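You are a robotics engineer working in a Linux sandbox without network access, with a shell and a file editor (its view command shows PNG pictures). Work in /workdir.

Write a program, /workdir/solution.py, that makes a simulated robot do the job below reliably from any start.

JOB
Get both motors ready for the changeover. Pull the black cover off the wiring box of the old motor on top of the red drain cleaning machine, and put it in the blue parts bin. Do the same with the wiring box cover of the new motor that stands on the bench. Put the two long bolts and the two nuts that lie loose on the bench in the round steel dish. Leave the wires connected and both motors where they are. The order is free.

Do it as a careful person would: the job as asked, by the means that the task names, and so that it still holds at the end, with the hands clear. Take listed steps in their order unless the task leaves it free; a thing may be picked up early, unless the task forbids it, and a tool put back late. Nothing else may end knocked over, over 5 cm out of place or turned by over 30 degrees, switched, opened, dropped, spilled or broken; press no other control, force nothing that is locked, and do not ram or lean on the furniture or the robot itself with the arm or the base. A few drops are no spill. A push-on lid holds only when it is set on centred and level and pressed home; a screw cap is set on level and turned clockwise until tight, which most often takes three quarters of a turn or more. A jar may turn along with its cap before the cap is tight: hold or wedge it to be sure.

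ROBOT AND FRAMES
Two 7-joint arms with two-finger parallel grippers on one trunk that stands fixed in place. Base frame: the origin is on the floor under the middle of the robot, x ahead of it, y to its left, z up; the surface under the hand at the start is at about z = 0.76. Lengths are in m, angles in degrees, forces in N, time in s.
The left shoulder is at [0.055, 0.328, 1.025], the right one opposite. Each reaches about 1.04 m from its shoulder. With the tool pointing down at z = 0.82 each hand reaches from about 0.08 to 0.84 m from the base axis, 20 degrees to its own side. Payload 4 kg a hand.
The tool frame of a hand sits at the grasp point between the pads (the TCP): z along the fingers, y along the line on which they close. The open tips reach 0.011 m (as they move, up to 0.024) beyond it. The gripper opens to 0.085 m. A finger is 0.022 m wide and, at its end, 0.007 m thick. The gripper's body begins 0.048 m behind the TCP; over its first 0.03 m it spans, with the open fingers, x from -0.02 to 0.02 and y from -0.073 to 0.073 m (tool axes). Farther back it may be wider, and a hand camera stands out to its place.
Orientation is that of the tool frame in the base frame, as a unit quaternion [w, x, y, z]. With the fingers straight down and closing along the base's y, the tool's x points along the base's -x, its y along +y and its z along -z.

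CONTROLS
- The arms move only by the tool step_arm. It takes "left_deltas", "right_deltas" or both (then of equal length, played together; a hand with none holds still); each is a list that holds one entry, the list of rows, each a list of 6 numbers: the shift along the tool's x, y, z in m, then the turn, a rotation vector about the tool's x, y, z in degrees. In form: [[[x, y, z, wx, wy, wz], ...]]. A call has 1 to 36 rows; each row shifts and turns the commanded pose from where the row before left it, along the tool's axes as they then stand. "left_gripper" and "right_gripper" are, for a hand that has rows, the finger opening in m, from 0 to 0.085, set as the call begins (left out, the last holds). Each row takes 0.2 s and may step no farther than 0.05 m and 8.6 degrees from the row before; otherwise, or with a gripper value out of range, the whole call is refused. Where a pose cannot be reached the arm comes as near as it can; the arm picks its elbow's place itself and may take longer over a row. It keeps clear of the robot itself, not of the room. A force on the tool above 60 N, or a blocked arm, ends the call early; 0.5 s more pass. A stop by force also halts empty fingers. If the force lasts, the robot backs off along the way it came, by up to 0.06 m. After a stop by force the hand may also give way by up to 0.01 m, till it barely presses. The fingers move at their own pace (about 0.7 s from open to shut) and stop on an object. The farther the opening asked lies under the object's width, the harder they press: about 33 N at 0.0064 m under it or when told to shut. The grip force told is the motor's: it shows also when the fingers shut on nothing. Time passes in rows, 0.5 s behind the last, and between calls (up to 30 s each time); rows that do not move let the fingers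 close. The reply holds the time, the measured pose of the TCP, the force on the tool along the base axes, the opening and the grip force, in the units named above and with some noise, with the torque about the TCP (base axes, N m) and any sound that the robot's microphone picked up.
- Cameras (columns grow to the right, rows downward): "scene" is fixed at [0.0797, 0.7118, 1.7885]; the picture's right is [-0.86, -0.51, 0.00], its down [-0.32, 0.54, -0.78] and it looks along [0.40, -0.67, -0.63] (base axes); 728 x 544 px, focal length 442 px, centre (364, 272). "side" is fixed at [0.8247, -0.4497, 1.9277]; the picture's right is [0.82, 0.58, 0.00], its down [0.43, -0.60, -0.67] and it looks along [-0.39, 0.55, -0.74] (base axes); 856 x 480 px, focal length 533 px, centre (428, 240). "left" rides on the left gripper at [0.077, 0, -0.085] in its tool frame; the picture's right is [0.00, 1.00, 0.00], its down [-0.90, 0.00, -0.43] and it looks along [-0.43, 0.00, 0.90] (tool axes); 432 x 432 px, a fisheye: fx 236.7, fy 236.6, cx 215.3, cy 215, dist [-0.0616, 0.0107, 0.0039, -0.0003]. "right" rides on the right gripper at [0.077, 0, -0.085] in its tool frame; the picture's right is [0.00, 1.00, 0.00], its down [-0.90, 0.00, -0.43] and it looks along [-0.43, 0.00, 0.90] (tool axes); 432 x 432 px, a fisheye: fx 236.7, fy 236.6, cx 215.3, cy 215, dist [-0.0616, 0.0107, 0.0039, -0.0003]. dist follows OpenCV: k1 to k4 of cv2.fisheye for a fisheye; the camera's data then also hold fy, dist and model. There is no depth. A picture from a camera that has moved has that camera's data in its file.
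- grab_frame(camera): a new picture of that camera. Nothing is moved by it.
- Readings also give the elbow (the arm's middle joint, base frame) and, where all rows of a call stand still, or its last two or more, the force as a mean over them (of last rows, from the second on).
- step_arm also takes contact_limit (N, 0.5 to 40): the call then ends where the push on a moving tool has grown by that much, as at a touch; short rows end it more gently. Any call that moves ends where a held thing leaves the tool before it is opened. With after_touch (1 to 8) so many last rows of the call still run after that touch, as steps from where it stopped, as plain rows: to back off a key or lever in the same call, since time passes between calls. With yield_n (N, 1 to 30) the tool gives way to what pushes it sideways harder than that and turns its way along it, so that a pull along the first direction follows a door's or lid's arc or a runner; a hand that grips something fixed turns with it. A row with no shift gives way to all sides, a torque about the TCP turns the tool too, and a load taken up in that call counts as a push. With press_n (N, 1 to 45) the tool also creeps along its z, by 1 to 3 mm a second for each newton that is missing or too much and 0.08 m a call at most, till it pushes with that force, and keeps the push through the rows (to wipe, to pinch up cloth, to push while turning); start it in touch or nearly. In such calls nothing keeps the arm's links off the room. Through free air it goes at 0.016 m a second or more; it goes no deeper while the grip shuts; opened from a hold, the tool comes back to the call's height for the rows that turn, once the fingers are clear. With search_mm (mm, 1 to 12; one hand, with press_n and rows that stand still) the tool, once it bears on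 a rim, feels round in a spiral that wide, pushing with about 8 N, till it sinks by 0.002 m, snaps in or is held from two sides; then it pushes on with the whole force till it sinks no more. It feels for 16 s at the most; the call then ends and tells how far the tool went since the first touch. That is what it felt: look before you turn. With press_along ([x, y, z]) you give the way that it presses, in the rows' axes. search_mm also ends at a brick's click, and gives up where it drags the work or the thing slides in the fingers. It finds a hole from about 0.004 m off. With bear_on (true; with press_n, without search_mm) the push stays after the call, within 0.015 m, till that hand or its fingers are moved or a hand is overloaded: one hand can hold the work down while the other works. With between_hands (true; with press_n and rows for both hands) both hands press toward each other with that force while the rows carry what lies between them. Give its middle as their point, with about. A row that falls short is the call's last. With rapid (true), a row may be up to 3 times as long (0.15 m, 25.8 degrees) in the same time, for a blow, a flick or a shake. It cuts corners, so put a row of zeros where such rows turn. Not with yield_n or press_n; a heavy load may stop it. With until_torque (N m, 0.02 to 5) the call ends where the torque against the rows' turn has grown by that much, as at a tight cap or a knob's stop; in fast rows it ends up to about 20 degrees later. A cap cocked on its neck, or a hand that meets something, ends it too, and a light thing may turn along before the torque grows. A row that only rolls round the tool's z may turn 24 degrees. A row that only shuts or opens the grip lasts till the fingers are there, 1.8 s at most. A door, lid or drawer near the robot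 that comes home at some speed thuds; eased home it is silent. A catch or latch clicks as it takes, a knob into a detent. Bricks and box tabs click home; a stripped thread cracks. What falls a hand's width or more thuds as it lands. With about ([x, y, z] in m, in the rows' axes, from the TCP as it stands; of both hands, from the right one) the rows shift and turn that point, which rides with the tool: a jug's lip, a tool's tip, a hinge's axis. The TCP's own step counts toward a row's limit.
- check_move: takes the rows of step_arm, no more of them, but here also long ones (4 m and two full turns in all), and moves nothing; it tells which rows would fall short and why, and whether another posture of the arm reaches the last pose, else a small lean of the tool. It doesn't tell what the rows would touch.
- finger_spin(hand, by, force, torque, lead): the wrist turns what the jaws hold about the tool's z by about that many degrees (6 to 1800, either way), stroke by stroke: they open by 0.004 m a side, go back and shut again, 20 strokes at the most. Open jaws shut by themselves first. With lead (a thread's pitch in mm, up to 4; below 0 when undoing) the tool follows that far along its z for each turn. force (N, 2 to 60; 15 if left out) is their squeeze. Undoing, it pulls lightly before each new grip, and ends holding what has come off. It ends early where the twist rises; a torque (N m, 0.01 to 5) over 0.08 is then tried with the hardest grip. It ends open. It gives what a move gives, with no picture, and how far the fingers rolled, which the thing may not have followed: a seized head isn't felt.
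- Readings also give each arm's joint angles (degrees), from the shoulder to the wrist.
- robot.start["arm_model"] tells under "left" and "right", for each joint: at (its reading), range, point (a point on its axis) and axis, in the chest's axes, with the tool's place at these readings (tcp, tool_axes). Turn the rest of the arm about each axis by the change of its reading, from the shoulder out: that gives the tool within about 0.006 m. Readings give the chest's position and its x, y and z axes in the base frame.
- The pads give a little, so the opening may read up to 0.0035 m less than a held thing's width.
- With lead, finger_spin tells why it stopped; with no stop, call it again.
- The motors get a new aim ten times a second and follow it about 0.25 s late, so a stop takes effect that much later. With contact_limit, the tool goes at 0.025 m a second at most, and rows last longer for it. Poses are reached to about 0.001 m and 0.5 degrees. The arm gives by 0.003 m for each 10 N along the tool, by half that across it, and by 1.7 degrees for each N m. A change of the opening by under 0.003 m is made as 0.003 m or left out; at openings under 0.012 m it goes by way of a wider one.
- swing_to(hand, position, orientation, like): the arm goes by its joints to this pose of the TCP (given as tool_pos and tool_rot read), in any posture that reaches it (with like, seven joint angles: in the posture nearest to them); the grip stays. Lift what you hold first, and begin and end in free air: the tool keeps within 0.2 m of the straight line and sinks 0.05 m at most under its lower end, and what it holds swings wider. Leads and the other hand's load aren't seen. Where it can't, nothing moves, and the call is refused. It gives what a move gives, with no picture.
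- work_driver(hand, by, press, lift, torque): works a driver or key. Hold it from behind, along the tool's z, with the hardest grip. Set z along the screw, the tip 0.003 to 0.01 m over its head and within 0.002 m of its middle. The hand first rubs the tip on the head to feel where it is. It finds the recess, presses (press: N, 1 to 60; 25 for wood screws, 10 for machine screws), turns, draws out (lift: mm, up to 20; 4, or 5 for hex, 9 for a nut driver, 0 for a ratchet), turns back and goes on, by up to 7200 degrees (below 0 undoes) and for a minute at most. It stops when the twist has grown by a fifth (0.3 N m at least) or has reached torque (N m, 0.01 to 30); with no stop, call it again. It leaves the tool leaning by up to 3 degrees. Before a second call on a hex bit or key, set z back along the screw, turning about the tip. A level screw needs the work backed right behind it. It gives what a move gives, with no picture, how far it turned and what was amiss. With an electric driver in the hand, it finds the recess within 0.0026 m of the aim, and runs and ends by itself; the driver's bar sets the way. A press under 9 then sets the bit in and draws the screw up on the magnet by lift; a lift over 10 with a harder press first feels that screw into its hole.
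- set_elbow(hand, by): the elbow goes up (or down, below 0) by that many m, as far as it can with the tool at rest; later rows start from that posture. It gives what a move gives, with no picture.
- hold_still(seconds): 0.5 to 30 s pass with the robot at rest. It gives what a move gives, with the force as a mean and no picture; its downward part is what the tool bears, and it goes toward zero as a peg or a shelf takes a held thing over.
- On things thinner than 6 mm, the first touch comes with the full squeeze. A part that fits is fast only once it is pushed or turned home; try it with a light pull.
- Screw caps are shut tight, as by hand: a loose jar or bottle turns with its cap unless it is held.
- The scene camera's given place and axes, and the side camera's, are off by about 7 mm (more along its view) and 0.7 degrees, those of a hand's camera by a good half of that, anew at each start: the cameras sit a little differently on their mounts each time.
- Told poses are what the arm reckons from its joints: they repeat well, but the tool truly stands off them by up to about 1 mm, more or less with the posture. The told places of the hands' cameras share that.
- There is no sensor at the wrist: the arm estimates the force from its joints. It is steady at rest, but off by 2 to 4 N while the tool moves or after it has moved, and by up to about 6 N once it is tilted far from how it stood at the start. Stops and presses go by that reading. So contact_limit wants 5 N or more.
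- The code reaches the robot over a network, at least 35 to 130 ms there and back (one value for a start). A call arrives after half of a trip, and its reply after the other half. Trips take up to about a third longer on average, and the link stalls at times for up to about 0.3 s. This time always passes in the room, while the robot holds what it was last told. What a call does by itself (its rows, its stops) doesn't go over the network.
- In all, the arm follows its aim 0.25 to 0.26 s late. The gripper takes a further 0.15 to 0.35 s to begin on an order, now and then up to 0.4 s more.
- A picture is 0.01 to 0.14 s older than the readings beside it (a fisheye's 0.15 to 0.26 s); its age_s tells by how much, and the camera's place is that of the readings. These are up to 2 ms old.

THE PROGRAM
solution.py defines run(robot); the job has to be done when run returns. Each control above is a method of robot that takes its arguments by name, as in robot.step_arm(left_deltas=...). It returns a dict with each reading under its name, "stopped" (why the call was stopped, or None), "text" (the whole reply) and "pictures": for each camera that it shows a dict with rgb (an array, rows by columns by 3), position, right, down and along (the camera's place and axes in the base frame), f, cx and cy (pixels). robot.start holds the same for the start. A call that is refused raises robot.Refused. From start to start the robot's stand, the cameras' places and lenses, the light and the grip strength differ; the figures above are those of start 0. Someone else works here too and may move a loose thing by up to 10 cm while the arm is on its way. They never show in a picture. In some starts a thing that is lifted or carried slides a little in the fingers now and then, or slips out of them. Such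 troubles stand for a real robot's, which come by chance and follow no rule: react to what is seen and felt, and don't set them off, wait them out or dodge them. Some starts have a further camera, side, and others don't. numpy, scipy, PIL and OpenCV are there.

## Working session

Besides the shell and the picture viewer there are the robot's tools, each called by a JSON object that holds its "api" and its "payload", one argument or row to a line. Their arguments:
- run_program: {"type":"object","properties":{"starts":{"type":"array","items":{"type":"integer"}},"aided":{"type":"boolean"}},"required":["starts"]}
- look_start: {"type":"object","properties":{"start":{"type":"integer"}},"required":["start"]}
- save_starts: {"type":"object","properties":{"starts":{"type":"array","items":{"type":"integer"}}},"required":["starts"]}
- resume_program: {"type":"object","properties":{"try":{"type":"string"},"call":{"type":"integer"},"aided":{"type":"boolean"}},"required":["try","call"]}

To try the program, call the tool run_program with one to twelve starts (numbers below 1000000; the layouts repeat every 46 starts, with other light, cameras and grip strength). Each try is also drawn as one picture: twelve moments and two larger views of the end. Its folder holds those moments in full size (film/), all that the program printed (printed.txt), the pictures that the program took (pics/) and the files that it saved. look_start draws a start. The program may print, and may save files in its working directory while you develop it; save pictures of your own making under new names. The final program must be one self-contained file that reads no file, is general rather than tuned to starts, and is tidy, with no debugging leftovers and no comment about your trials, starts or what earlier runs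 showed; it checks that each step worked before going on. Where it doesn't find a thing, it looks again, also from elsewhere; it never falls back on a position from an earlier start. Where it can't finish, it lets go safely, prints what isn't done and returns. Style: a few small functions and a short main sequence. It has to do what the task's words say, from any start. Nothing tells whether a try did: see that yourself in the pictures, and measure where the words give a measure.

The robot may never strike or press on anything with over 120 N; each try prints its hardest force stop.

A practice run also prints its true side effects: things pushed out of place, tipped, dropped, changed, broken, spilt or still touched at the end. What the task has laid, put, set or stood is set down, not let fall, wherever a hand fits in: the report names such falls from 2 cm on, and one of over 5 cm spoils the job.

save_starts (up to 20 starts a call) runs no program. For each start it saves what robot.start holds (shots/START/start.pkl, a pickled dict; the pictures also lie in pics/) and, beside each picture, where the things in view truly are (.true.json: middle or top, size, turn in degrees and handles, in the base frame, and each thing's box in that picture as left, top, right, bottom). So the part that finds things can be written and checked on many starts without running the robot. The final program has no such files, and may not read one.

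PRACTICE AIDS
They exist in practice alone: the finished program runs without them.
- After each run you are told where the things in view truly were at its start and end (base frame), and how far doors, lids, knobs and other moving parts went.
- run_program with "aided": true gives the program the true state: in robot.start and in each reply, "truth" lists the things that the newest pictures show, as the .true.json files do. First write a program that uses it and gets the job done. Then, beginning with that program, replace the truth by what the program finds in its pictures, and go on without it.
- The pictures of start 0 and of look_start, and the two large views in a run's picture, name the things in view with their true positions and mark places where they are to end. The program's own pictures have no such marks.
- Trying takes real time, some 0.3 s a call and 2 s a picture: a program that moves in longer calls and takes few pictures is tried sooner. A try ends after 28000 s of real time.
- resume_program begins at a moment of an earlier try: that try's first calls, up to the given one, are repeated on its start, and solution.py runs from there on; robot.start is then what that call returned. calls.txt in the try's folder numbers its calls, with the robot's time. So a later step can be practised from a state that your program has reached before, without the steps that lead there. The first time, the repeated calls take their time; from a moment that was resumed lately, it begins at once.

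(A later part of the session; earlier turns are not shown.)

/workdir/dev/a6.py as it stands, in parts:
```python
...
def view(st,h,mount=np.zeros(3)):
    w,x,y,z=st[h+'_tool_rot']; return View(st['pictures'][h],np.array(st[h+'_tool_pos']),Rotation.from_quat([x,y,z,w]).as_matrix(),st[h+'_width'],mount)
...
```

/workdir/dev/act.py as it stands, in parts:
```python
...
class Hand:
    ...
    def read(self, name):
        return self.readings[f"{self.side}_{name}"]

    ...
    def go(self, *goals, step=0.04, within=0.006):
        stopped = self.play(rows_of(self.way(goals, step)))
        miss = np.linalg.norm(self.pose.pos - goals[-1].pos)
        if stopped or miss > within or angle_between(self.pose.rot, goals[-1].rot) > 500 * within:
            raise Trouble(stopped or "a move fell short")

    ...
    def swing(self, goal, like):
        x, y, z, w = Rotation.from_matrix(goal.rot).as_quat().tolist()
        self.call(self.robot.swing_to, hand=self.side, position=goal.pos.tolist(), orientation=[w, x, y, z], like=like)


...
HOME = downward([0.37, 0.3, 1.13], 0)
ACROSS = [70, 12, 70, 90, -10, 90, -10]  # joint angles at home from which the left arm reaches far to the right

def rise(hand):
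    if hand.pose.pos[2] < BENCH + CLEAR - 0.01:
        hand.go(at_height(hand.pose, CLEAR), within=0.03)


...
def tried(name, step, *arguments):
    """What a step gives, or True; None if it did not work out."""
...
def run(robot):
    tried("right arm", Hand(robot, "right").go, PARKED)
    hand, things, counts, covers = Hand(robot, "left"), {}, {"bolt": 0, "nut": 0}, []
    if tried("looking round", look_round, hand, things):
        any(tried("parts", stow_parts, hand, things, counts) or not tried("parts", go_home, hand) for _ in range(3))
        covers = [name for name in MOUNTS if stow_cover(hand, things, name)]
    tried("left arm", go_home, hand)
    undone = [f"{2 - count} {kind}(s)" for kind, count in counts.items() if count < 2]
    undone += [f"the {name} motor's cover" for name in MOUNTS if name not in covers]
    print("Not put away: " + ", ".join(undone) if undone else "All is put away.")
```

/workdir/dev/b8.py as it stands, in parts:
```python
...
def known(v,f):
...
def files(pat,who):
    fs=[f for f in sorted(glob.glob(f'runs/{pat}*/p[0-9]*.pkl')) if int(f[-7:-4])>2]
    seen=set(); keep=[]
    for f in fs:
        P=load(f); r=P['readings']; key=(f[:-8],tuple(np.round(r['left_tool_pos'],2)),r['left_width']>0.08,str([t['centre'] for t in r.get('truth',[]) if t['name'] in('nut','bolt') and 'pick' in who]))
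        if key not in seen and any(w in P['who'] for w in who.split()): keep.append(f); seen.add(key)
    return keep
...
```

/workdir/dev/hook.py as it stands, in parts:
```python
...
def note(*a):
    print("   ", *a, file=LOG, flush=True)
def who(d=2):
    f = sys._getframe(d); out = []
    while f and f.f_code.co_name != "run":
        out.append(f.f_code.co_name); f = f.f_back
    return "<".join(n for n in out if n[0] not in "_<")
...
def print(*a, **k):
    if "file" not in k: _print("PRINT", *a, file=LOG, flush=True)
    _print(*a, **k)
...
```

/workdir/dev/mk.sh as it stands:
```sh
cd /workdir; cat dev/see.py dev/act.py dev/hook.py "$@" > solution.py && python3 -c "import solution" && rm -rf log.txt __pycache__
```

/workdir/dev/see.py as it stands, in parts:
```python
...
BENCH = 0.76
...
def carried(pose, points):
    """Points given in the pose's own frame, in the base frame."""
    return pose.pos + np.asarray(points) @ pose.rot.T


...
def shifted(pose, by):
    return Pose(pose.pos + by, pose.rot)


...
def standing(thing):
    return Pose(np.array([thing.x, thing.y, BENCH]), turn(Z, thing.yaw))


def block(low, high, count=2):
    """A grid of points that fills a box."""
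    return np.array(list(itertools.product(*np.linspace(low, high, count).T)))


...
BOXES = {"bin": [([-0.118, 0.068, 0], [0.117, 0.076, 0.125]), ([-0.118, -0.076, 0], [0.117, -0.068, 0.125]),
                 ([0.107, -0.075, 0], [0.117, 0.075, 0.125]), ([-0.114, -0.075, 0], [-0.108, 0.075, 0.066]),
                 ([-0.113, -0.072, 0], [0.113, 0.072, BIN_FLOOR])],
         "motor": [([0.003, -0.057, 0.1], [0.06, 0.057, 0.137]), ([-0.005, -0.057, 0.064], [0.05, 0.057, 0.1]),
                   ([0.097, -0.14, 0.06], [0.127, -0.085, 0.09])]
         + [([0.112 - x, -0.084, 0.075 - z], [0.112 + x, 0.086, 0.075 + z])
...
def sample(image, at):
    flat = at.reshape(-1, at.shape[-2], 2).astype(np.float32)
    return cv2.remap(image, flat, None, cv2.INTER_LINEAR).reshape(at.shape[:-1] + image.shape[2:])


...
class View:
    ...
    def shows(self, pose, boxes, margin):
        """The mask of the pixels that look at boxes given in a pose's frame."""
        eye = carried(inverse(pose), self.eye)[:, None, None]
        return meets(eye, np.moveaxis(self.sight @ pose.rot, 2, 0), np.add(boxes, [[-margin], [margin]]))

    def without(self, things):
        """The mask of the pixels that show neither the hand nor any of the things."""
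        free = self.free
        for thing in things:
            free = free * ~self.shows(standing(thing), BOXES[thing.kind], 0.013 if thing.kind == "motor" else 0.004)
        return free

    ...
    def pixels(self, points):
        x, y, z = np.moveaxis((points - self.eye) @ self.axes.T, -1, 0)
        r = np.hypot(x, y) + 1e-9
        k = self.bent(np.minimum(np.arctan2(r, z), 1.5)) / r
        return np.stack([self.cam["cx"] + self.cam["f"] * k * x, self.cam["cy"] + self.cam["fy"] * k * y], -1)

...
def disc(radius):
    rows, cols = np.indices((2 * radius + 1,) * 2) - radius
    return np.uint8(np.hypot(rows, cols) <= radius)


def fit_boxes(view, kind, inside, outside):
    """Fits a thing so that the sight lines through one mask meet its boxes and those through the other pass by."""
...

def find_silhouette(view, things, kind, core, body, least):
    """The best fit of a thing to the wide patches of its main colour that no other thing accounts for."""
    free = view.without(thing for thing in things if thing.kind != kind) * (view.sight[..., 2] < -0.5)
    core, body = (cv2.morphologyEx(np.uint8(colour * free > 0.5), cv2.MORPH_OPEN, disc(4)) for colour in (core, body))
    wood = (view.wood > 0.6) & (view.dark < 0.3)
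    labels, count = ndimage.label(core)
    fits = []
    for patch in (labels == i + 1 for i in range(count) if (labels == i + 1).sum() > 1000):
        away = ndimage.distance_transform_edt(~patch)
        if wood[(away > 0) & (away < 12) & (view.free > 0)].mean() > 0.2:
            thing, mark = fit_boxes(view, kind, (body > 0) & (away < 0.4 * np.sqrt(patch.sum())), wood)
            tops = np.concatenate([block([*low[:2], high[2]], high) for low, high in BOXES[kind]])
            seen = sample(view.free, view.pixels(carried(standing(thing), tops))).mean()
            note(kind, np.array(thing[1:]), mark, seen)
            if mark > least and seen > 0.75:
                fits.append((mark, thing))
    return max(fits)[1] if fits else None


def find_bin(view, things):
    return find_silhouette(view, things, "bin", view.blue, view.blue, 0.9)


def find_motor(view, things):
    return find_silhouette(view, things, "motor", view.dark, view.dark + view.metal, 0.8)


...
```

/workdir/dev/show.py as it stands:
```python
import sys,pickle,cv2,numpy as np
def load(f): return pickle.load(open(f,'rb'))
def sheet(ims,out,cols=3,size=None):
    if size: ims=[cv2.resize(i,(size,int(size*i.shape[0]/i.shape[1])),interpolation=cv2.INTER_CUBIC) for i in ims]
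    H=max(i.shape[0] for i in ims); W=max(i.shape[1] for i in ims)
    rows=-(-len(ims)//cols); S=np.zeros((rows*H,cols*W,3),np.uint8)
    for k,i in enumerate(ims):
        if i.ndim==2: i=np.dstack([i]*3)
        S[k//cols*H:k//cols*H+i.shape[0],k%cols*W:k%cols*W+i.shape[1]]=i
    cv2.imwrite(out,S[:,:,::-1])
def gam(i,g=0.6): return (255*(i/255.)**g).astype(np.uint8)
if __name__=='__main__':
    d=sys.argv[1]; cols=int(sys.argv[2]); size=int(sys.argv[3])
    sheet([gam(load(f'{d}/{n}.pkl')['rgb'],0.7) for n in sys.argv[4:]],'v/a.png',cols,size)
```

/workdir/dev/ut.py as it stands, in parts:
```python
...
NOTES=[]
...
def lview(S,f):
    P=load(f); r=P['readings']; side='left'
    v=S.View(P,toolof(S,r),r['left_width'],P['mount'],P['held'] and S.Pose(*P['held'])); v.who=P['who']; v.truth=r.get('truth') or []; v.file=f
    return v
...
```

```bash
cd /workdir; python3 dev/show.py runs/013_start12 3 432 p037 p038 p039 p040 p041 p042; grep -n LOOK runs/013_start12/log.txt | tail -12 | cut -c1-200
```

```text
355:    LOOK p051 search<pick_cover<tried<stow_cover | bolt [0.458, -0.085, 0.78] 40.0/0; dish [0.44, -0.07, 0.777] -90.0/0; bolt [0.425, -0.05, 0.78] 50.0/0; nut [0.46, -0.049, 0.775] -7.0/0; nut [0.
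357:    LOOK p052 search<pick_cover<tried<stow_cover | bolt [0.458, -0.085, 0.78] 40.0/0; dish [0.44, -0.07, 0.777] -90.0/0; bolt [0.425, -0.05, 0.78] 50.0/0; nut [0.46, -0.049, 0.775] -7.0/0; nut [0.
360:    LOOK p053 search<pick_cover<tried<stow_cover | bolt [0.458, -0.085, 0.78] 40.0/0; dish [0.44, -0.07, 0.777] -90.0/0; bolt [0.425, -0.05, 0.78] 50.0/0; nut [0.46, -0.049, 0.775] -7.0/0; nut [0.
367:    LOOK p054 search<pull_cover<tried<stow_cover | bolt [0.458, -0.085, 0.78] 40.0/0; dish [0.44, -0.07, 0.777] -90.0/0; bolt [0.425, -0.05, 0.78] 50.0/0; nut [0.46, -0.049, 0.775] -7.0/0; nut [0.
372:    LOOK p055 take_cover<pull_cover<tried<stow_cover | bolt [0.458, -0.085, 0.78] 40.0/0; dish [0.44, -0.07, 0.777] -90.0/0; bolt [0.425, -0.05, 0.78] 50.0/0; nut [0.46, -0.049, 0.775] -7.0/0; nut
375:    LOOK p056 take_cover<pull_cover<tried<stow_cover | bolt [0.458, -0.085, 0.78] 40.0/0; dish [0.44, -0.07, 0.777] -90.0/0; bolt [0.425, -0.05, 0.78] 50.0/0; nut [0.46, -0.049, 0.775] -7.0/0; nut
389:    LOOK p057 search<pick_cover<tried<stow_cover | bolt [0.458, -0.085, 0.78] 40.0/0; dish [0.44, -0.07, 0.777] -90.0/0; bolt [0.425, -0.05, 0.78] 50.0/0; nut [0.46, -0.049, 0.775] -7.0/0; nut [0.
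392:    LOOK p058 search<pick_cover<tried<stow_cover | bolt [0.458, -0.085, 0.78] 40.0/0; dish [0.44, -0.07, 0.777] -90.0/0; bolt [0.425, -0.05, 0.78] 50.0/0; nut [0.46, -0.049, 0.775] -7.0/0; nut [0.
394:    LOOK p059 search<pick_cover<tried<stow_cover | bolt [0.458, -0.085, 0.78] 40.0/0; dish [0.44, -0.07, 0.777] -90.0/0; bolt [0.425, -0.05, 0.78] 50.0/0; nut [0.46, -0.049, 0.775] -7.0/0; nut [0.
397:    LOOK p060 search<pick_cover<tried<stow_cover | bolt [0.458, -0.085, 0.78] 40.0/0; dish [0.44, -0.07, 0.777] -90.0/0; bolt [0.425, -0.05, 0.78] 50.0/0; nut [0.46, -0.049, 0.775] -7.0/0; nut [0.
400:    LOOK p061 search<pick_cover<tried<stow_cover | bolt [0.458, -0.085, 0.78] 40.0/0; dish [0.44, -0.07, 0.777] -90.0/0; bolt [0.425, -0.05, 0.78] 50.0/0; nut [0.46, -0.049, 0.775] -7.0/0; nut [0.
402:    LOOK p062 search<pick_cover<tried<stow_cover | bolt [0.458, -0.085, 0.78] 40.0/0; dish [0.44, -0.07, 0.777] -90.0/0; bolt [0.425, -0.05, 0.78] 50.0/0; nut [0.46, -0.049, 0.775] -7.0/0; nut [0.
```

View /workdir/v/a.png

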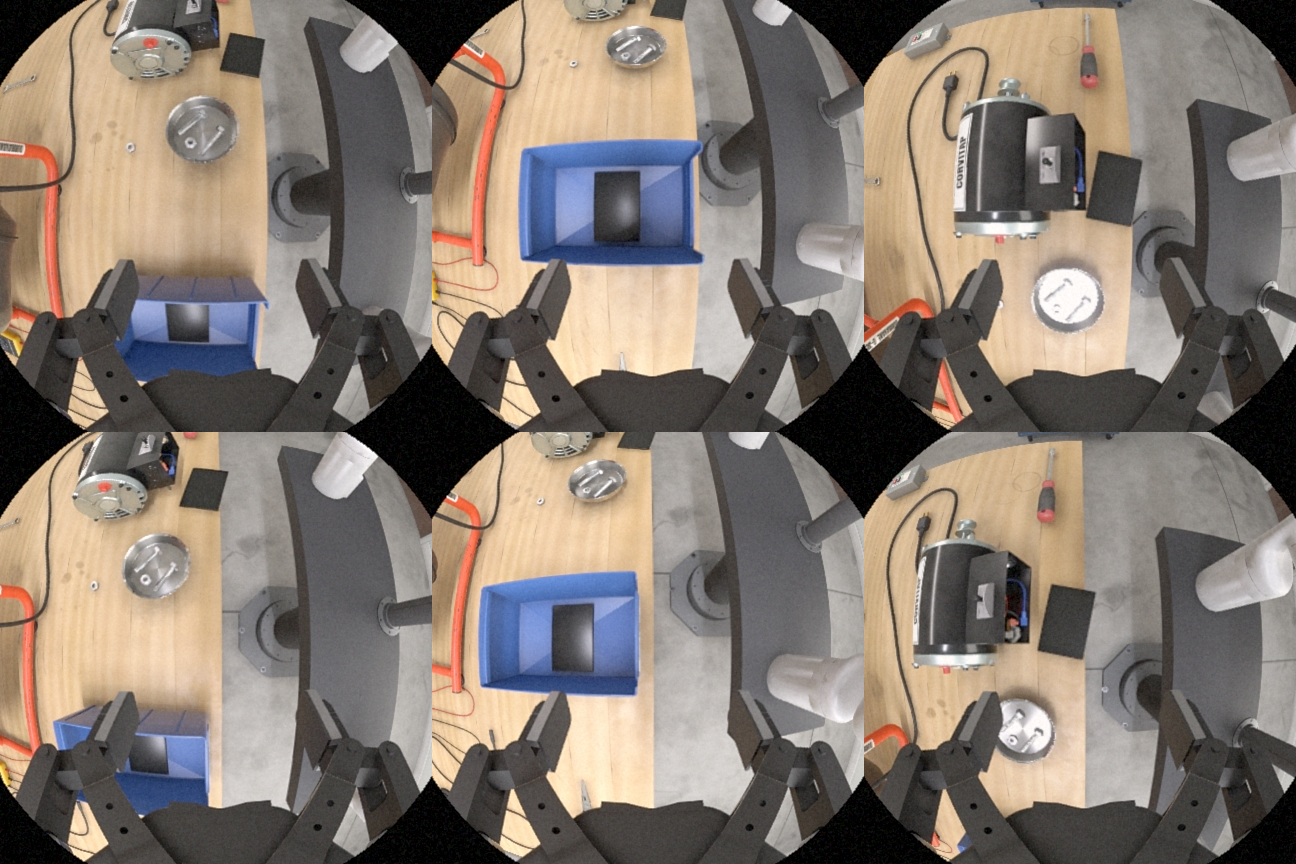

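```bash
cd /workdir; python3 - <<'E'
import re
s=open('dev/see.py').read()
s=s.replace("""        if wood[(away > 0) & (away < 12) & (view.free > 0)].mean() > 0.2:
""","""        amid = wood[(away > 0) & (away < 12) & (view.free > 0)].mean()
        if amid > 0.2:
""").replace("note(kind, np.array(thing[1:]), mark, seen)","note(kind, np.array(thing[1:]), mark, seen, amid)")
open('dev/see.py','w').write(s)
E
cat > dev/d1.py <<'E'
from b8 import *
def one(f):
    v=lview(S,f); K=known(v,f); out=[]
    if v.tool.rot[2,2]>-0.85: return out
    for k in sys.argv[2:]:
        NOTES.clear()
        getattr(S,'find_'+k)(v,[K['machine']]+([K[j] for j in K if j!='machine'] if k=='cover' else []))
        for n in NOTES:
            e=(n[1][:2]-np.array(K[k][1:3]))*1000 if k in K else n[1][:2]*1000
            out.append((k,f[9:-4],*e,n[1][2],*n[2:],v.who.split('<')[0],*v.tool.pos[:2]))
    return out
if __name__=='__main__':
    R=sum(Pool(2).map(one,files(sys.argv[1],'survey search put_cover')),[])
    pickle.dump(R,open('v/d1.pkl','wb'))
    for k in sys.argv[2:]:
        good=np.array([r[2:8] for r in R if r[0]==k and np.hypot(r[2],r[3])<10 and r[6]>0.75])
        if len(good): print(k,len(good),'min',good.min(0),'max',good.max(0))
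        for r in R:
            if r[0]==k and np.hypot(r[2],r[3])>=10 and r[6]>0.6 and r[5]>0.7: print(r[0],r[1],np.array(r[2:8]).round(2),r[8],np.round(r[9:],2))
E
cd /workdir; time python3 dev/d1.py 01 motor bin cover
```

```text
motor 24 min [-5.762 -9.013 -3.886  0.77   0.792  0.209] max [2.9   5.23  3.968 0.95  1.    0.544]
motor start3/p006 [  1.71 -13.45   4.57   0.81   1.     0.38] survey [ 0.42 -0.2 ]
motor start12/p040 [-220.9    53.5   -10.36    0.83    0.79    0.66] search [0.34 0.1 ]
motor start12/p042 [-214.28   64.13  -29.4     0.82    0.92    0.63] search [ 0.34 -0.18]
bin 15 min [-3.383 -2.877 -1.519  0.993  0.8    0.371] max [3.341 1.393 0.893 1.    1.    0.637]
cover start12/p040 [ 362.11 -259.77 -100.87    0.99    1.      0.66] search [0.34 0.1 ]
cover start12/p042 [ 360.97 -258.84   79.36    0.98    1.      0.62] search [ 0.34 -0.18]
real	0m15.083s
user	0m23.681s
sys	0m3.114s
```

```bash
cd /workdir; python3 - <<'E'
s=open('dev/see.py').read()
s=s.replace("""        amid = wood[(away > 0) & (away < 12) & (view.free > 0)].mean()
        if amid > 0.2:
""","""        if wood[(away > 0) & (away < 12) & (view.free > 0)].mean() > 0.12:
""").replace("""            note(kind, np.array(thing[1:]), mark, seen, amid)
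            if mark > least and seen > 0.75:""","""            fill = patch[view.shows(standing(thing), BOXES[kind], 0) & (free > 0)].mean()
            note(kind, np.array(thing[1:]), mark, seen, fill)
            if mark > least and seen > 0.75 and fill > 0.3:""")
open('dev/see.py','w').write(s)
E
time python3 dev/d1.py 01 motor bin cover; python3 - <<'E'
import pickle,numpy as np
R=pickle.load(open('/workdir/v/d1.pkl','rb'))
for r in R:
    if r[0]=='bin' and (r[8]!='put_cover') and r[10]>0.2: print(r[1],np.round(r[2:8],2),np.round(r[9:],2))
E
```

```text
motor 25 min [-5.762 -9.013 -3.886  0.77   0.792  0.116] max [2.9   7.119 3.968 0.95  1.    0.732]
motor start3/p006 [  1.71 -13.45   4.57   0.81   1.     0.57] survey [ 0.42 -0.2 ]
motor start12/p040 [-220.9    53.5   -10.36    0.83    0.79    0.16] search [0.34 0.1 ]
motor start12/p042 [-214.28   64.13  -29.4     0.82    0.92    0.16] search [ 0.34 -0.18]
bin 15 min [-3.383 -2.877 -1.519  0.993  0.8    0.817] max [3.341 1.393 0.893 1.    1.    0.987]
cover start0/p042 [189.82  38.14 -89.8    0.82   1.     0.89] put_cover [0.37 0.16]
cover start4/p033 [219.42 110.36  -1.62   0.9    1.     0.89] put_cover [0.42 0.21]
cover start12/p040 [ 362.11 -259.77 -100.87    0.99    1.      0.9 ] search [0.34 0.1 ]
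cover start12/p042 [ 360.97 -258.84   79.36    0.98    1.      0.91] search [ 0.34 -0.18]
start0/p004 [ 2.61 -0.4   0.26  1.    1.    0.96] [0.42 0.28]
start0/p025 [ 0.65 -1.21  0.89  1.    1.    0.97] [0.42 0.28]
start0/p028 [-1.03 -0.58  0.84  1.    1.    0.97] [0.34 0.28]
start1/p004 [ 1.11 -1.8  -1.14  1.    0.7   0.97] [0.42 0.28]
start1/p034 [ 0.92 -1.43 -0.07  1.    0.5   0.98] [0.42 0.3 ]
start2/p004 [-3.1   0.59 -0.15  1.    0.8   0.97] [0.42 0.28]
start2/p053 [-1.29 -1.56  0.12  1.    0.5   0.97] [0.47 0.25]
start3/p004 [ 0.53 -0.78  0.46  0.99  1.    0.97] [0.42 0.28]
start4/p004 [ 0.67  0.79 -0.42  1.    0.7   0.92] [0.42 0.28]
start4/p026 [-1.4  -1.94 -0.05  1.    0.5   0.91] [0.42 0.25]
start6/p004 [ 1.26 -0.39  0.84  0.99  0.7   0.97] [0.42 0.28]
start6/p034 [-1.64 -0.12 -0.69  1.    0.5   0.98] [0.42 0.3 ]
start7/p004 [-3.38 -0.33  0.78  1.    0.8   0.96] [0.42 0.28]
start7/p038 [-0.17 -1.28  0.43  1.    0.5   0.97] [0.47 0.25]
start7/p044 [-1.33  0.82 -0.36  1.    0.5   0.82] [0.47 0.25]
start1/p003 [ 1.55 -0.73 -0.2   1.    0.65  0.96] [0.42 0.3 ]
start12/p003 [-0.32  0.93 -0.03  1.    1.    0.97] [0.42 0.3 ]
start12/p041 [ 3.34  1.39 -0.18  1.    1.    0.82] [0.34 0.3 ]
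start8/p003 [-0.19  0.97 -0.96  1.    1.    0.96] [0.42 0.3 ]
real	0m15.073s
user	0m23.771s
sys	0m3.707s
```

```bash
cd /workdir; python3 - <<'E'
import pickle,numpy as np
np.set_printoptions(suppress=True,linewidth=200)
R=pickle.load(open('/workdir/v/d1.pkl','rb'))
for r in R:
    if r[0]=='motor' and r[6]>0.3 and r[5]>0.7: print(r[1],np.round(r[2:8],2),np.round(r[9:],2))
for r in R:
    if r[0]=='bin' and r[6]<0.7 and r[5]>0.7: print('bin',r[1],np.round(r[2:8],2),np.round(r[9:],2))
E
```

```text
start0/p005 [ 5.69 -1.57  0.11  0.88  0.71  0.38] [0.42 0.02]
start0/p006 [-0.55 -9.01  2.42  0.8   1.    0.56] [ 0.42 -0.2 ]
start0/p013 [ 2.9   1.53 -0.33  0.9   1.    0.51] [ 0.34 -0.2 ]
start0/p014 [ 1.32 -5.86  3.02  0.81  1.    0.55] [ 0.42 -0.2 ]
start0/p015 [ 4.87 -1.02 -1.09  0.92  0.71  0.39] [0.34 0.02]
start0/p016 [ 5.78  0.5  -0.53  0.87  0.71  0.39] [0.42 0.02]
start0/p038 [ 1.77  1.53 -0.69  0.9   1.    0.51] [ 0.34 -0.2 ]
start1/p005 [ 1.27 -0.15  1.99  0.88  1.    0.52] [0.42 0.02]
start1/p006 [-0.87  1.1  -3.71  0.8   0.88  0.65] [ 0.42 -0.2 ]
start1/p037 [ 0.33 -7.15  1.28  0.86  0.92  0.73] [ 0.34 -0.2 ]
start2/p005 [-0.32 -0.7   0.22  0.9   1.    0.44] [0.42 0.02]
start2/p006 [1.99 1.2  0.01 0.88 0.95 0.58] [ 0.42 -0.2 ]
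start3/p005 [3.6  1.32 0.6  0.93 0.67 0.39] [0.42 0.02]
start3/p006 [  1.71 -13.45   4.57   0.81   1.     0.57] [ 0.42 -0.2 ]
start3/p035 [-0.68  0.64 -0.88  0.88  1.    0.5 ] [ 0.34 -0.2 ]
start4/p005 [-5.76 -0.28 -1.18  0.89  0.95  0.49] [0.42 0.02]
start4/p006 [-0.24  2.76 -2.68  0.87  0.96  0.59] [ 0.42 -0.2 ]
start4/p029 [-2.63 -0.08  0.06  0.9   0.96  0.63] [ 0.34 -0.2 ]
start6/p005 [-1.39  5.23 -3.89  0.88  1.    0.53] [0.42 0.02]
start6/p006 [ 2.67 -0.52 -3.23  0.77  0.88  0.65] [ 0.42 -0.2 ]
start6/p037 [ 1.2  -0.28 -2.12  0.84  0.79  0.73] [ 0.34 -0.2 ]
start7/p005 [-1.24  7.12 -3.16  0.92  1.    0.2 ] [0.42 0.02]
start7/p005 [0.07 0.8  3.97 0.93 1.   0.16] [0.42 0.02]
start7/p006 [-0.28 -0.54 -2.66  0.91  0.96  0.53] [ 0.42 -0.2 ]
start1/p004 [-2.95  0.34 -1.38  0.92  0.91  0.44] [0.42 0.1 ]
start1/p036 [ 0.04 -0.64 -1.65  0.86  0.96  0.68] [ 0.34 -0.18]
start12/p004 [2.58 0.75 1.21 0.93 0.62 0.37] [0.42 0.1 ]
start12/p034 [ 2.27 -1.66  0.93  0.91  1.    0.59] [ 0.42 -0.18]
start12/p040 [ 2.57 -3.3   1.86  0.89  0.68  0.37] [0.34 0.1 ]
start12/p040 [-220.9    53.5   -10.36    0.83    0.79    0.16] [0.34 0.1 ]
start12/p042 [-0.01 -3.41  2.36  0.86  1.    0.57] [ 0.34 -0.18]
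start12/p042 [-214.28   64.13  -29.4     0.82    0.92    0.16] [ 0.34 -0.18]
start8/p004 [ 39.14  82.72 -53.59   0.94   0.58   0.25] [0.42 0.1 ]
start8/p007 [ 1.59 -0.18 -0.75  0.87  1.    0.54] [ 0.42 -0.18]
start8/p034 [-2.89 -4.29  0.5   0.95  1.    0.12] [ 0.34 -0.18]
bin start0/p034 [-1.41  0.88  0.7   1.    0.5   0.97] [0.37 0.2 ]
bin start0/p037 [-2.16  3.35 -0.98  0.99  0.65  0.76] [0.37 0.23]
bin start0/p042 [-1.32  1.76 -0.15  1.    0.5   0.97] [0.37 0.16]
bin start0/p043 [38.76 -2.52 81.24  0.86  0.3   0.98] [0.37 0.16]
bin start0/p044 [-2.26 -0.68  0.17  1.    0.6   0.75] [0.37 0.16]
bin start1/p034 [ 0.92 -1.43 -0.07  1.    0.5   0.98] [0.42 0.3 ]
bin start1/p035 [ 0.61 -0.87 -0.23  1.    0.5   0.97] [0.42 0.33]
bin start1/p036 [ 0.22 -0.03 -0.55  1.    0.65  0.82] [0.42 0.33]
bin start2/p053 [-1.29 -1.56  0.12  1.    0.5   0.97] [0.47 0.25]
bin start2/p054 [-1.15 -1.87 -0.09  0.99  0.5   0.98] [0.47 0.28]
bin start2/p055 [ 0.04 -1.59  0.33  1.    0.65  0.82] [0.47 0.28]
bin start2/p060 [-3.32  1.2   0.07  1.    0.4   0.95] [0.47 0.21]
bin start2/p061 [-0.63  0.94 -0.47  1.    0.6   0.78] [0.47 0.22]
bin start3/p032 [ 2.09 -1.48 -0.15  1.    0.5   0.96] [0.42 0.2 ]
bin start3/p033 [ 0.1  -2.14  0.31  1.    0.5   0.99] [0.42 0.23]
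bin start3/p034 [-0.4   0.   -0.09  0.99  0.65  0.82] [0.42 0.23]
bin start3/p039 [-0.62  0.07  0.52  1.    0.42  0.75] [0.42 0.16]
bin start3/p040 [-1.84 -1.24  0.74  1.    0.6   0.78] [0.42 0.16]
bin start4/p026 [-1.4  -1.94 -0.05  1.    0.5   0.91] [0.42 0.25]
bin start4/p027 [-3.31 -1.41 -0.92  1.    0.5   0.94] [0.42 0.28]
bin start4/p033 [ 0.17  1.75 -0.37  1.    0.4   0.93] [0.42 0.21]
bin start4/p034 [-0.95  2.22 -0.43  1.    0.6   0.62] [0.42 0.21]
bin start6/p034 [-1.64 -0.12 -0.69  1.    0.5   0.98] [0.42 0.3 ]
bin start6/p035 [-1.78  0.1   0.03  1.    0.5   0.97] [0.42 0.33]
bin start6/p036 [-2.4   0.2  -0.28  1.    0.65  0.83] [0.42 0.33]
bin start7/p038 [-0.17 -1.28  0.43  1.    0.5   0.97] [0.47 0.25]
bin start7/p039 [ 0.27 -1.39 -0.24  1.    0.5   0.97] [0.47 0.28]
bin start7/p044 [-1.33  0.82 -0.36  1.    0.5   0.82] [0.47 0.25]
bin start7/p045 [-2.99  0.1   0.04  1.    0.45  0.94] [0.47 0.21]
bin start7/p046 [-4.43 -0.52 -0.21  0.99  0.6   0.75] [0.47 0.21]
bin start1/p003 [ 1.55 -0.73 -0.2   1.    0.65  0.96] [0.42 0.3 ]
```

```bash
cd /workdir; cat > dev/d2.py <<'E'
from b8 import *
ims=[]
for f in ['runs/013_start8/p034.pkl','runs/011_start7/p005.pkl','runs/011_start3/p006.pkl']:
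    v=lview(S,f); ims+= [v.cam['rgb'],np.uint8(np.dstack([v.wood,v.dark,v.metal])*255)]
sheet(ims,'v/a.png',2,520)
E
python3 dev/d2.py
```

```text
(no output)
```

View /workdir/v/a.png

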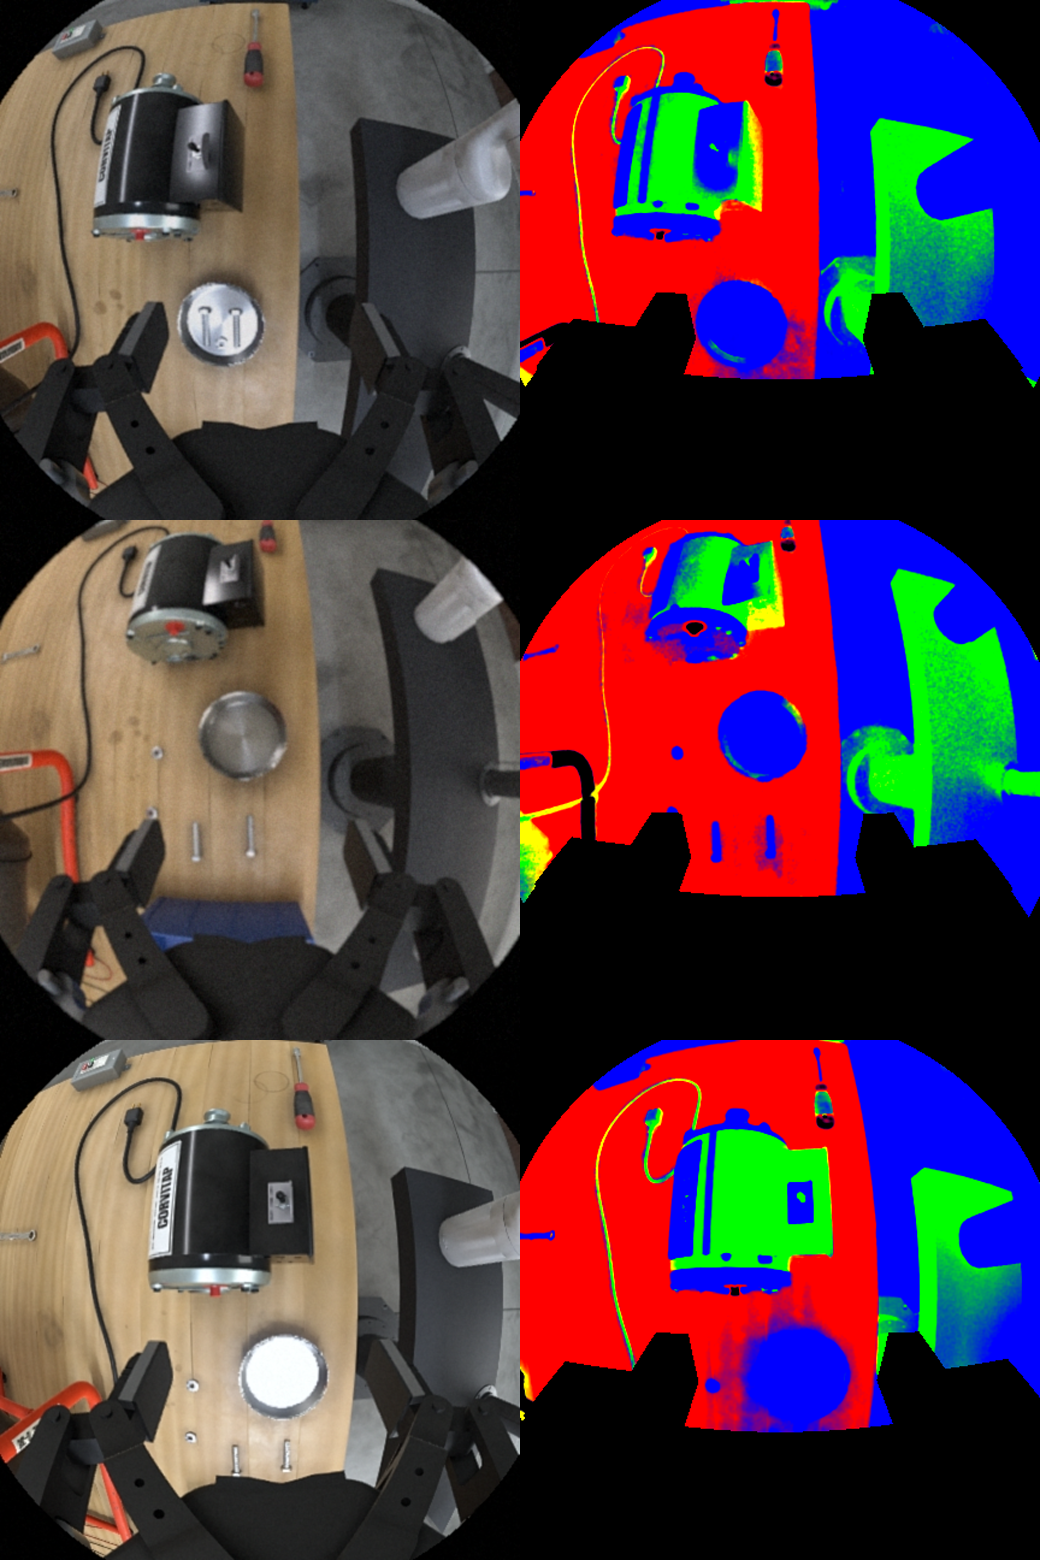

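```bash
cd /workdir; python3 - <<'E'
s=open('dev/see.py').read()
a=s.index("def find_silhouette"); b=s.index("def find_bin")
s=s[:a]+'''def find_silhouette(view, things, kind, core, body, least):
    """The best fit of a thing to the wide patches of its main colour on the bench that no other thing accounts for."""
    wood, steep = (view.wood > 0.6) & (view.dark < 0.3), view.sight[..., 2] < -0.5
    ahead = view.eye[0] + (BENCH - view.eye[2]) * view.sight[..., 0] / np.minimum(view.sight[..., 2], -0.5)
    front = np.percentile(ahead[ndimage.binary_opening(wood, disc(3)) & steep], 0.5)
    free = view.without(thing for thing in things if thing.kind != kind) * steep * (ahead > front)
    core, body = (cv2.morphologyEx(np.uint8(colour * free > 0.5), cv2.MORPH_OPEN, disc(4)) for colour in (core, body))
    labels, count = ndimage.label(core)
    fits = []
    for patch in (labels == i + 1 for i in range(count) if (labels == i + 1).sum() > 1000):
        near = ndimage.distance_transform_edt(~patch) < 0.4 * np.sqrt(patch.sum())
        thing, mark = fit_boxes(view, kind, (body > 0) & near, wood)
        tops = carried(standing(thing), np.concatenate([block([*low[:2], high[2]], high) for low, high in BOXES[kind]]))
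        seen = sample(view.free, view.pixels(tops)).mean()
        note(kind, np.array(thing[1:]), mark, seen, tops[:, 0].mean() - front)
        if mark > least and seen > 0.65 and tops[:, 0].mean() > front + 0.01:
            fits.append((mark, thing))
    return max(fits)[1] if fits else None


'''+s[b:]
s=s.replace('view.dark + view.metal, 0.8)','view.dark + view.metal, 0.72)')
open('dev/see.py','w').write(s)
E
time python3 dev/d1.py 01 motor bin cover;  python3 - <<'E'
import pickle,numpy as np
np.set_printoptions(suppress=True,linewidth=200)
R=pickle.load(open('/workdir/v/d1.pkl','rb'))
for r in R:
    if r[0]=='motor' and r[6]>0.5 and r[5]>0.6: print(r[1],np.round(r[2:8],2),np.round(r[9:],2))
E
```

```text
motor 28 min [-4.867 -7.155 -3.161  0.81   0.792  0.166] max [5.168 7.119 3.968 0.995 1.    0.175]
motor start0/p037 [-40.42 522.58  -2.55   0.97   0.96   0.13] put_cover [0.37 0.23]
motor start6/p036 [-40.82 533.22  -5.14   0.94   0.61   0.13] put_cover [0.42 0.33]
motor start1/p039 [327.07 405.41 -49.14   1.     0.71   0.08] put_cover [0.42 0.39]
motor start12/p033 [ 19.04 446.53  93.71   0.98   1.     0.12] put_cover [0.48 0.16]
motor start12/p040 [-223.45   70.46  -15.65    0.81    0.83   -0.06] search [0.34 0.1 ]
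motor start12/p041 [ -3.83 485.63  37.71   0.99   0.83   0.16] search [0.34 0.3 ]
motor start12/p042 [-218.33   14.27  -11.21    0.88    1.     -0.06] search [ 0.34 -0.18]
motor start8/p037 [-24.18 519.85  17.32   1.     0.75   0.15] put_cover [0.42 0.29]
bin 15 min [-4.149 -2.279 -1.502  0.995  0.8    0.129] max [3.341 1.393 0.82  1.    1.    0.14 ]
cover start12/p040 [ 362.06 -259.88 -100.64    0.99    1.      0.03] search [0.34 0.1 ]
cover start12/p042 [ 360.73 -258.77 -101.12    0.98    1.      0.03] search [ 0.34 -0.18]
start0/p005 [ 5.1   2.75 -1.51  0.9   0.75  0.17] [0.42 0.02]
start0/p006 [ 3.23 -1.91 -0.77  0.85  1.    0.17] [ 0.42 -0.2 ]
start0/p013 [ 2.9   1.53 -0.33  0.9   1.    0.17] [ 0.34 -0.2 ]
start0/p014 [ 5.17  3.17 -0.92  0.86  1.    0.17] [ 0.42 -0.2 ]
start0/p015 [ 4.87 -1.02 -1.09  0.92  0.71  0.17] [0.34 0.02]
start0/p016 [ 6.37 -1.3   0.5   0.92  0.71  0.18] [0.42 0.02]
start0/p037 [-40.42 522.58  -2.55   0.97   0.96   0.13] [0.37 0.23]
start0/p038 [ 1.77  1.53 -0.69  0.9   1.    0.17] [ 0.34 -0.2 ]
start1/p005 [ 1.61  2.01 -0.82  0.89  1.    0.17] [0.42 0.02]
start1/p006 [ 0.94 -2.77 -0.87  0.81  0.89  0.17] [ 0.42 -0.2 ]
start1/p036 [-16.46 577.96 -52.8    0.98   0.54   0.1 ] [0.42 0.33]
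start1/p037 [ 0.33 -7.15  1.28  0.86  0.92  0.17] [ 0.34 -0.2 ]
start2/p005 [-0.32 -0.7   0.22  0.9   1.    0.17] [0.42 0.02]
start2/p006 [1.99 1.2  0.01 0.88 0.95 0.17] [ 0.42 -0.2 ]
start3/p005 [3.6  1.32 0.6  0.93 0.67 0.17] [0.42 0.02]
start3/p006 [ 2.21 -0.57 -0.69  0.84  1.    0.17] [ 0.42 -0.2 ]
start3/p035 [-0.68  0.64 -0.88  0.88  1.    0.17] [ 0.34 -0.2 ]
start3/p035 [ 0.67 -7.01  1.    1.    1.    0.17] [ 0.34 -0.2 ]
start4/p005 [-4.87 -0.46 -1.26  0.87  0.95  0.17] [0.42 0.02]
start4/p006 [ 3.08 -1.24 -1.16  0.86  0.96  0.17] [ 0.42 -0.2 ]
start4/p028 [-49.99 527.83 -13.13   1.     0.54   0.11] [0.42 0.28]
start4/p029 [-2.63 -0.08  0.06  0.9   0.96  0.17] [ 0.34 -0.2 ]
start6/p005 [ 0.26  0.93 -1.42  0.92  1.    0.17] [0.42 0.02]
start6/p006 [ 2.96  0.38 -1.23  0.81  0.88  0.17] [ 0.42 -0.2 ]
start6/p036 [-40.82 533.22  -5.14   0.94   0.61   0.13] [0.42 0.33]
start6/p037 [ 1.2  -0.28 -2.12  0.84  0.79  0.17] [ 0.34 -0.2 ]
start7/p005 [-1.24  7.12 -3.16  0.92  1.    0.17] [0.42 0.02]
start7/p005 [0.07 0.8  3.97 0.93 1.   0.17] [0.42 0.02]
start7/p006 [-0.28 -0.54 -2.66  0.91  0.96  0.17] [ 0.42 -0.2 ]
start1/p004 [-2.95  0.34 -1.38  0.92  0.91  0.17] [0.42 0.1 ]
start1/p036 [ 0.04 -0.64 -1.65  0.86  0.96  0.17] [ 0.34 -0.18]
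start1/p039 [327.07 405.41 -49.14   1.     0.71   0.08] [0.42 0.39]
start12/p004 [2.58 0.75 1.21 0.93 0.62 0.17] [0.42 0.1 ]
start12/p033 [ 19.04 446.53  93.71   0.98   1.     0.12] [0.48 0.16]
start12/p034 [ 2.27 -1.66  0.93  0.91  1.    0.17] [ 0.42 -0.18]
start12/p040 [ 2.57 -3.3   1.86  0.89  0.68  0.17] [0.34 0.1 ]
start12/p040 [-223.45   70.46  -15.65    0.81    0.83   -0.06] [0.34 0.1 ]
start12/p041 [ -3.83 485.63  37.71   0.99   0.83   0.16] [0.34 0.3 ]
start12/p042 [-0.01 -3.41  2.36  0.86  1.    0.17] [ 0.34 -0.18]
start12/p042 [-218.33   14.27  -11.21    0.88    1.     -0.06] [ 0.34 -0.18]
start8/p004 [ 39.14  82.72 -53.59   0.94   0.58   0.16] [0.42 0.1 ]
start8/p007 [-0.07  3.55 -2.33  0.86  1.    0.17] [ 0.42 -0.18]
start8/p034 [-1.04  2.47 -2.01  0.9   1.    0.17] [ 0.34 -0.18]
start8/p034 [-2.89 -4.29  0.5   0.95  1.    0.17] [ 0.34 -0.18]
start8/p037 [-24.18 519.85  17.32   1.     0.75   0.15] [0.42 0.29]
real	0m18.505s
user	0m28.878s
sys	0m4.596s
```

```bash
cd /workdir; python3 - <<'E'
s=open('dev/see.py').read()
a=s.index("        tops = carried(standing(thing), np.concatenate([block("); b=s.index("            fits.append((mark, thing))")
s=s[:a]+'''        tops = np.concatenate([block([*low[:2], high[2]], high) for low, high in BOXES[kind]])
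        seen = sample(view.free, view.pixels(carried(standing(thing), tops))).mean()
        fill = np.average(body, weights=view.free * view.shows(standing(thing), BOXES[kind], 0) + 1e-9)
        note(kind, np.array(thing[1:]), mark, seen, fill)
        if mark > least and seen > 0.7 and fill > 0.55:
'''+s[b:]
s=s.replace("fits.append((mark, thing))","fits.append((mark * patch.sum(), thing))")
open('dev/see.py','w').write(s)
E
time python3 dev/d1.py 01 motor bin cover;  python3 - <<'E'
import pickle,numpy as np
np.set_printoptions(suppress=True,linewidth=200)
R=pickle.load(open('/workdir/v/d1.pkl','rb'))
for r in R:
    if r[0]=='motor' and 0.7>r[6]>0.3 and r[5]>0.6: print(r[1],np.round(r[2:8],2),np.round(r[9:],2))
E
```

```text
motor 28 min [-4.867 -7.155 -3.161  0.81   0.792  0.847] max [5.168 7.119 3.968 0.995 1.    0.972]
motor start0/p037 [-40.42 522.58  -2.55   0.97   0.96   0.18] put_cover [0.37 0.23]
motor start6/p036 [-40.82 533.22  -5.14   0.94   0.61   0.2 ] put_cover [0.42 0.33]
motor start1/p039 [327.07 405.41 -49.14   1.     0.71   0.18] put_cover [0.42 0.39]
motor start12/p033 [ 19.04 446.53  93.71   0.98   1.     0.17] put_cover [0.48 0.16]
motor start12/p040 [-223.45   70.46  -15.65    0.81    0.83    0.14] search [0.34 0.1 ]
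motor start12/p041 [ -3.83 485.63  37.71   0.99   0.83   0.2 ] search [0.34 0.3 ]
motor start12/p042 [-218.33   14.27  -11.21    0.88    1.      0.15] search [ 0.34 -0.18]
motor start8/p037 [-24.18 519.85  17.32   1.     0.75   0.16] put_cover [0.42 0.29]
bin 15 min [-4.149 -2.279 -1.502  0.995  0.8    0.771] max [3.341 1.393 0.82  1.    1.    0.963]
cover start12/p040 [ 362.06 -259.88 -100.64    0.99    1.      0.82] search [0.34 0.1 ]
cover start12/p042 [ 360.73 -258.77 -101.12    0.98    1.      0.81] search [ 0.34 -0.18]
start0/p044 [ 37.38 464.36  85.92   1.     0.5    0.32] [0.37 0.16]
start1/p036 [-16.46 577.96 -52.8    0.98   0.54   0.21] [0.42 0.33]
start2/p055 [ 23.83 602.3  -92.14   1.     0.5    0.23] [0.47 0.28]
start2/p061 [ 44.24 467.75  95.18   1.     0.5    0.3 ] [0.47 0.22]
start3/p005 [3.6  1.32 0.6  0.93 0.67 0.92] [0.42 0.02]
start3/p034 [  9.17 581.89 -62.55   1.     0.46   0.21] [0.42 0.23]
start3/p040 [ 25.39 457.11  95.48   1.     0.46   0.28] [0.42 0.16]
start4/p028 [-49.99 527.83 -13.13   1.     0.54   0.21] [0.42 0.28]
start4/p034 [ 28.78 455.49  93.33   1.     0.46   0.39] [0.42 0.21]
start6/p036 [-40.82 533.22  -5.14   0.94   0.61   0.2 ] [0.42 0.33]
start7/p040 [ 14.02 576.44 -57.55   1.     0.46   0.24] [0.47 0.28]
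start7/p044 [  8.05 475.15  65.23   1.     0.38   0.33] [0.47 0.25]
start7/p046 [ 12.58 472.83  67.53   1.     0.45   0.35] [0.47 0.21]
start12/p004 [2.58 0.75 1.21 0.93 0.62 0.87] [0.42 0.1 ]
start12/p040 [ 2.57 -3.3   1.86  0.89  0.68  0.85] [0.34 0.1 ]
start8/p004 [ 39.14  82.72 -53.59   0.94   0.58   0.87] [0.42 0.1 ]
real	0m18.581s
user	0m30.169s
sys	0m4.156s
```

```bash
cd /workdir; python3 - <<'E'
s=open('dev/see.py').read()
s=s.replace("def find_silhouette(view, things, kind, core, body, least):","def find_silhouette(view, things, kind, core, body, least, least_seen=0.7):")
s=s.replace("mark > least and seen > 0.7 and","mark > least and seen > least_seen and")
s=s.replace('view.blue, view.blue, 0.9)','view.blue, view.blue, 0.9, 0.55)')
open('dev/see.py','w').write(s)
s=open('dev/act.py').read()
s=s.replace('''    rise(hand)
    hand.go(HOME, within=0.1)
    hand.swing(HOME, ACROSS)
''','''    rise(hand)
    hand.go(HOME, within=0.1)
    any(tried("going home", hand.swing, shifted(HOME, up * Z), ACROSS) for up in (0, 0.12, 0.2))
''')
s=s.replace('''    tried("left arm", go_home, hand)
''','''    tried("left arm", travel, hand, HOME)
''')
open('dev/act.py','w').write(s)
E
sh dev/mk.sh
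```

```text
(no output)
```

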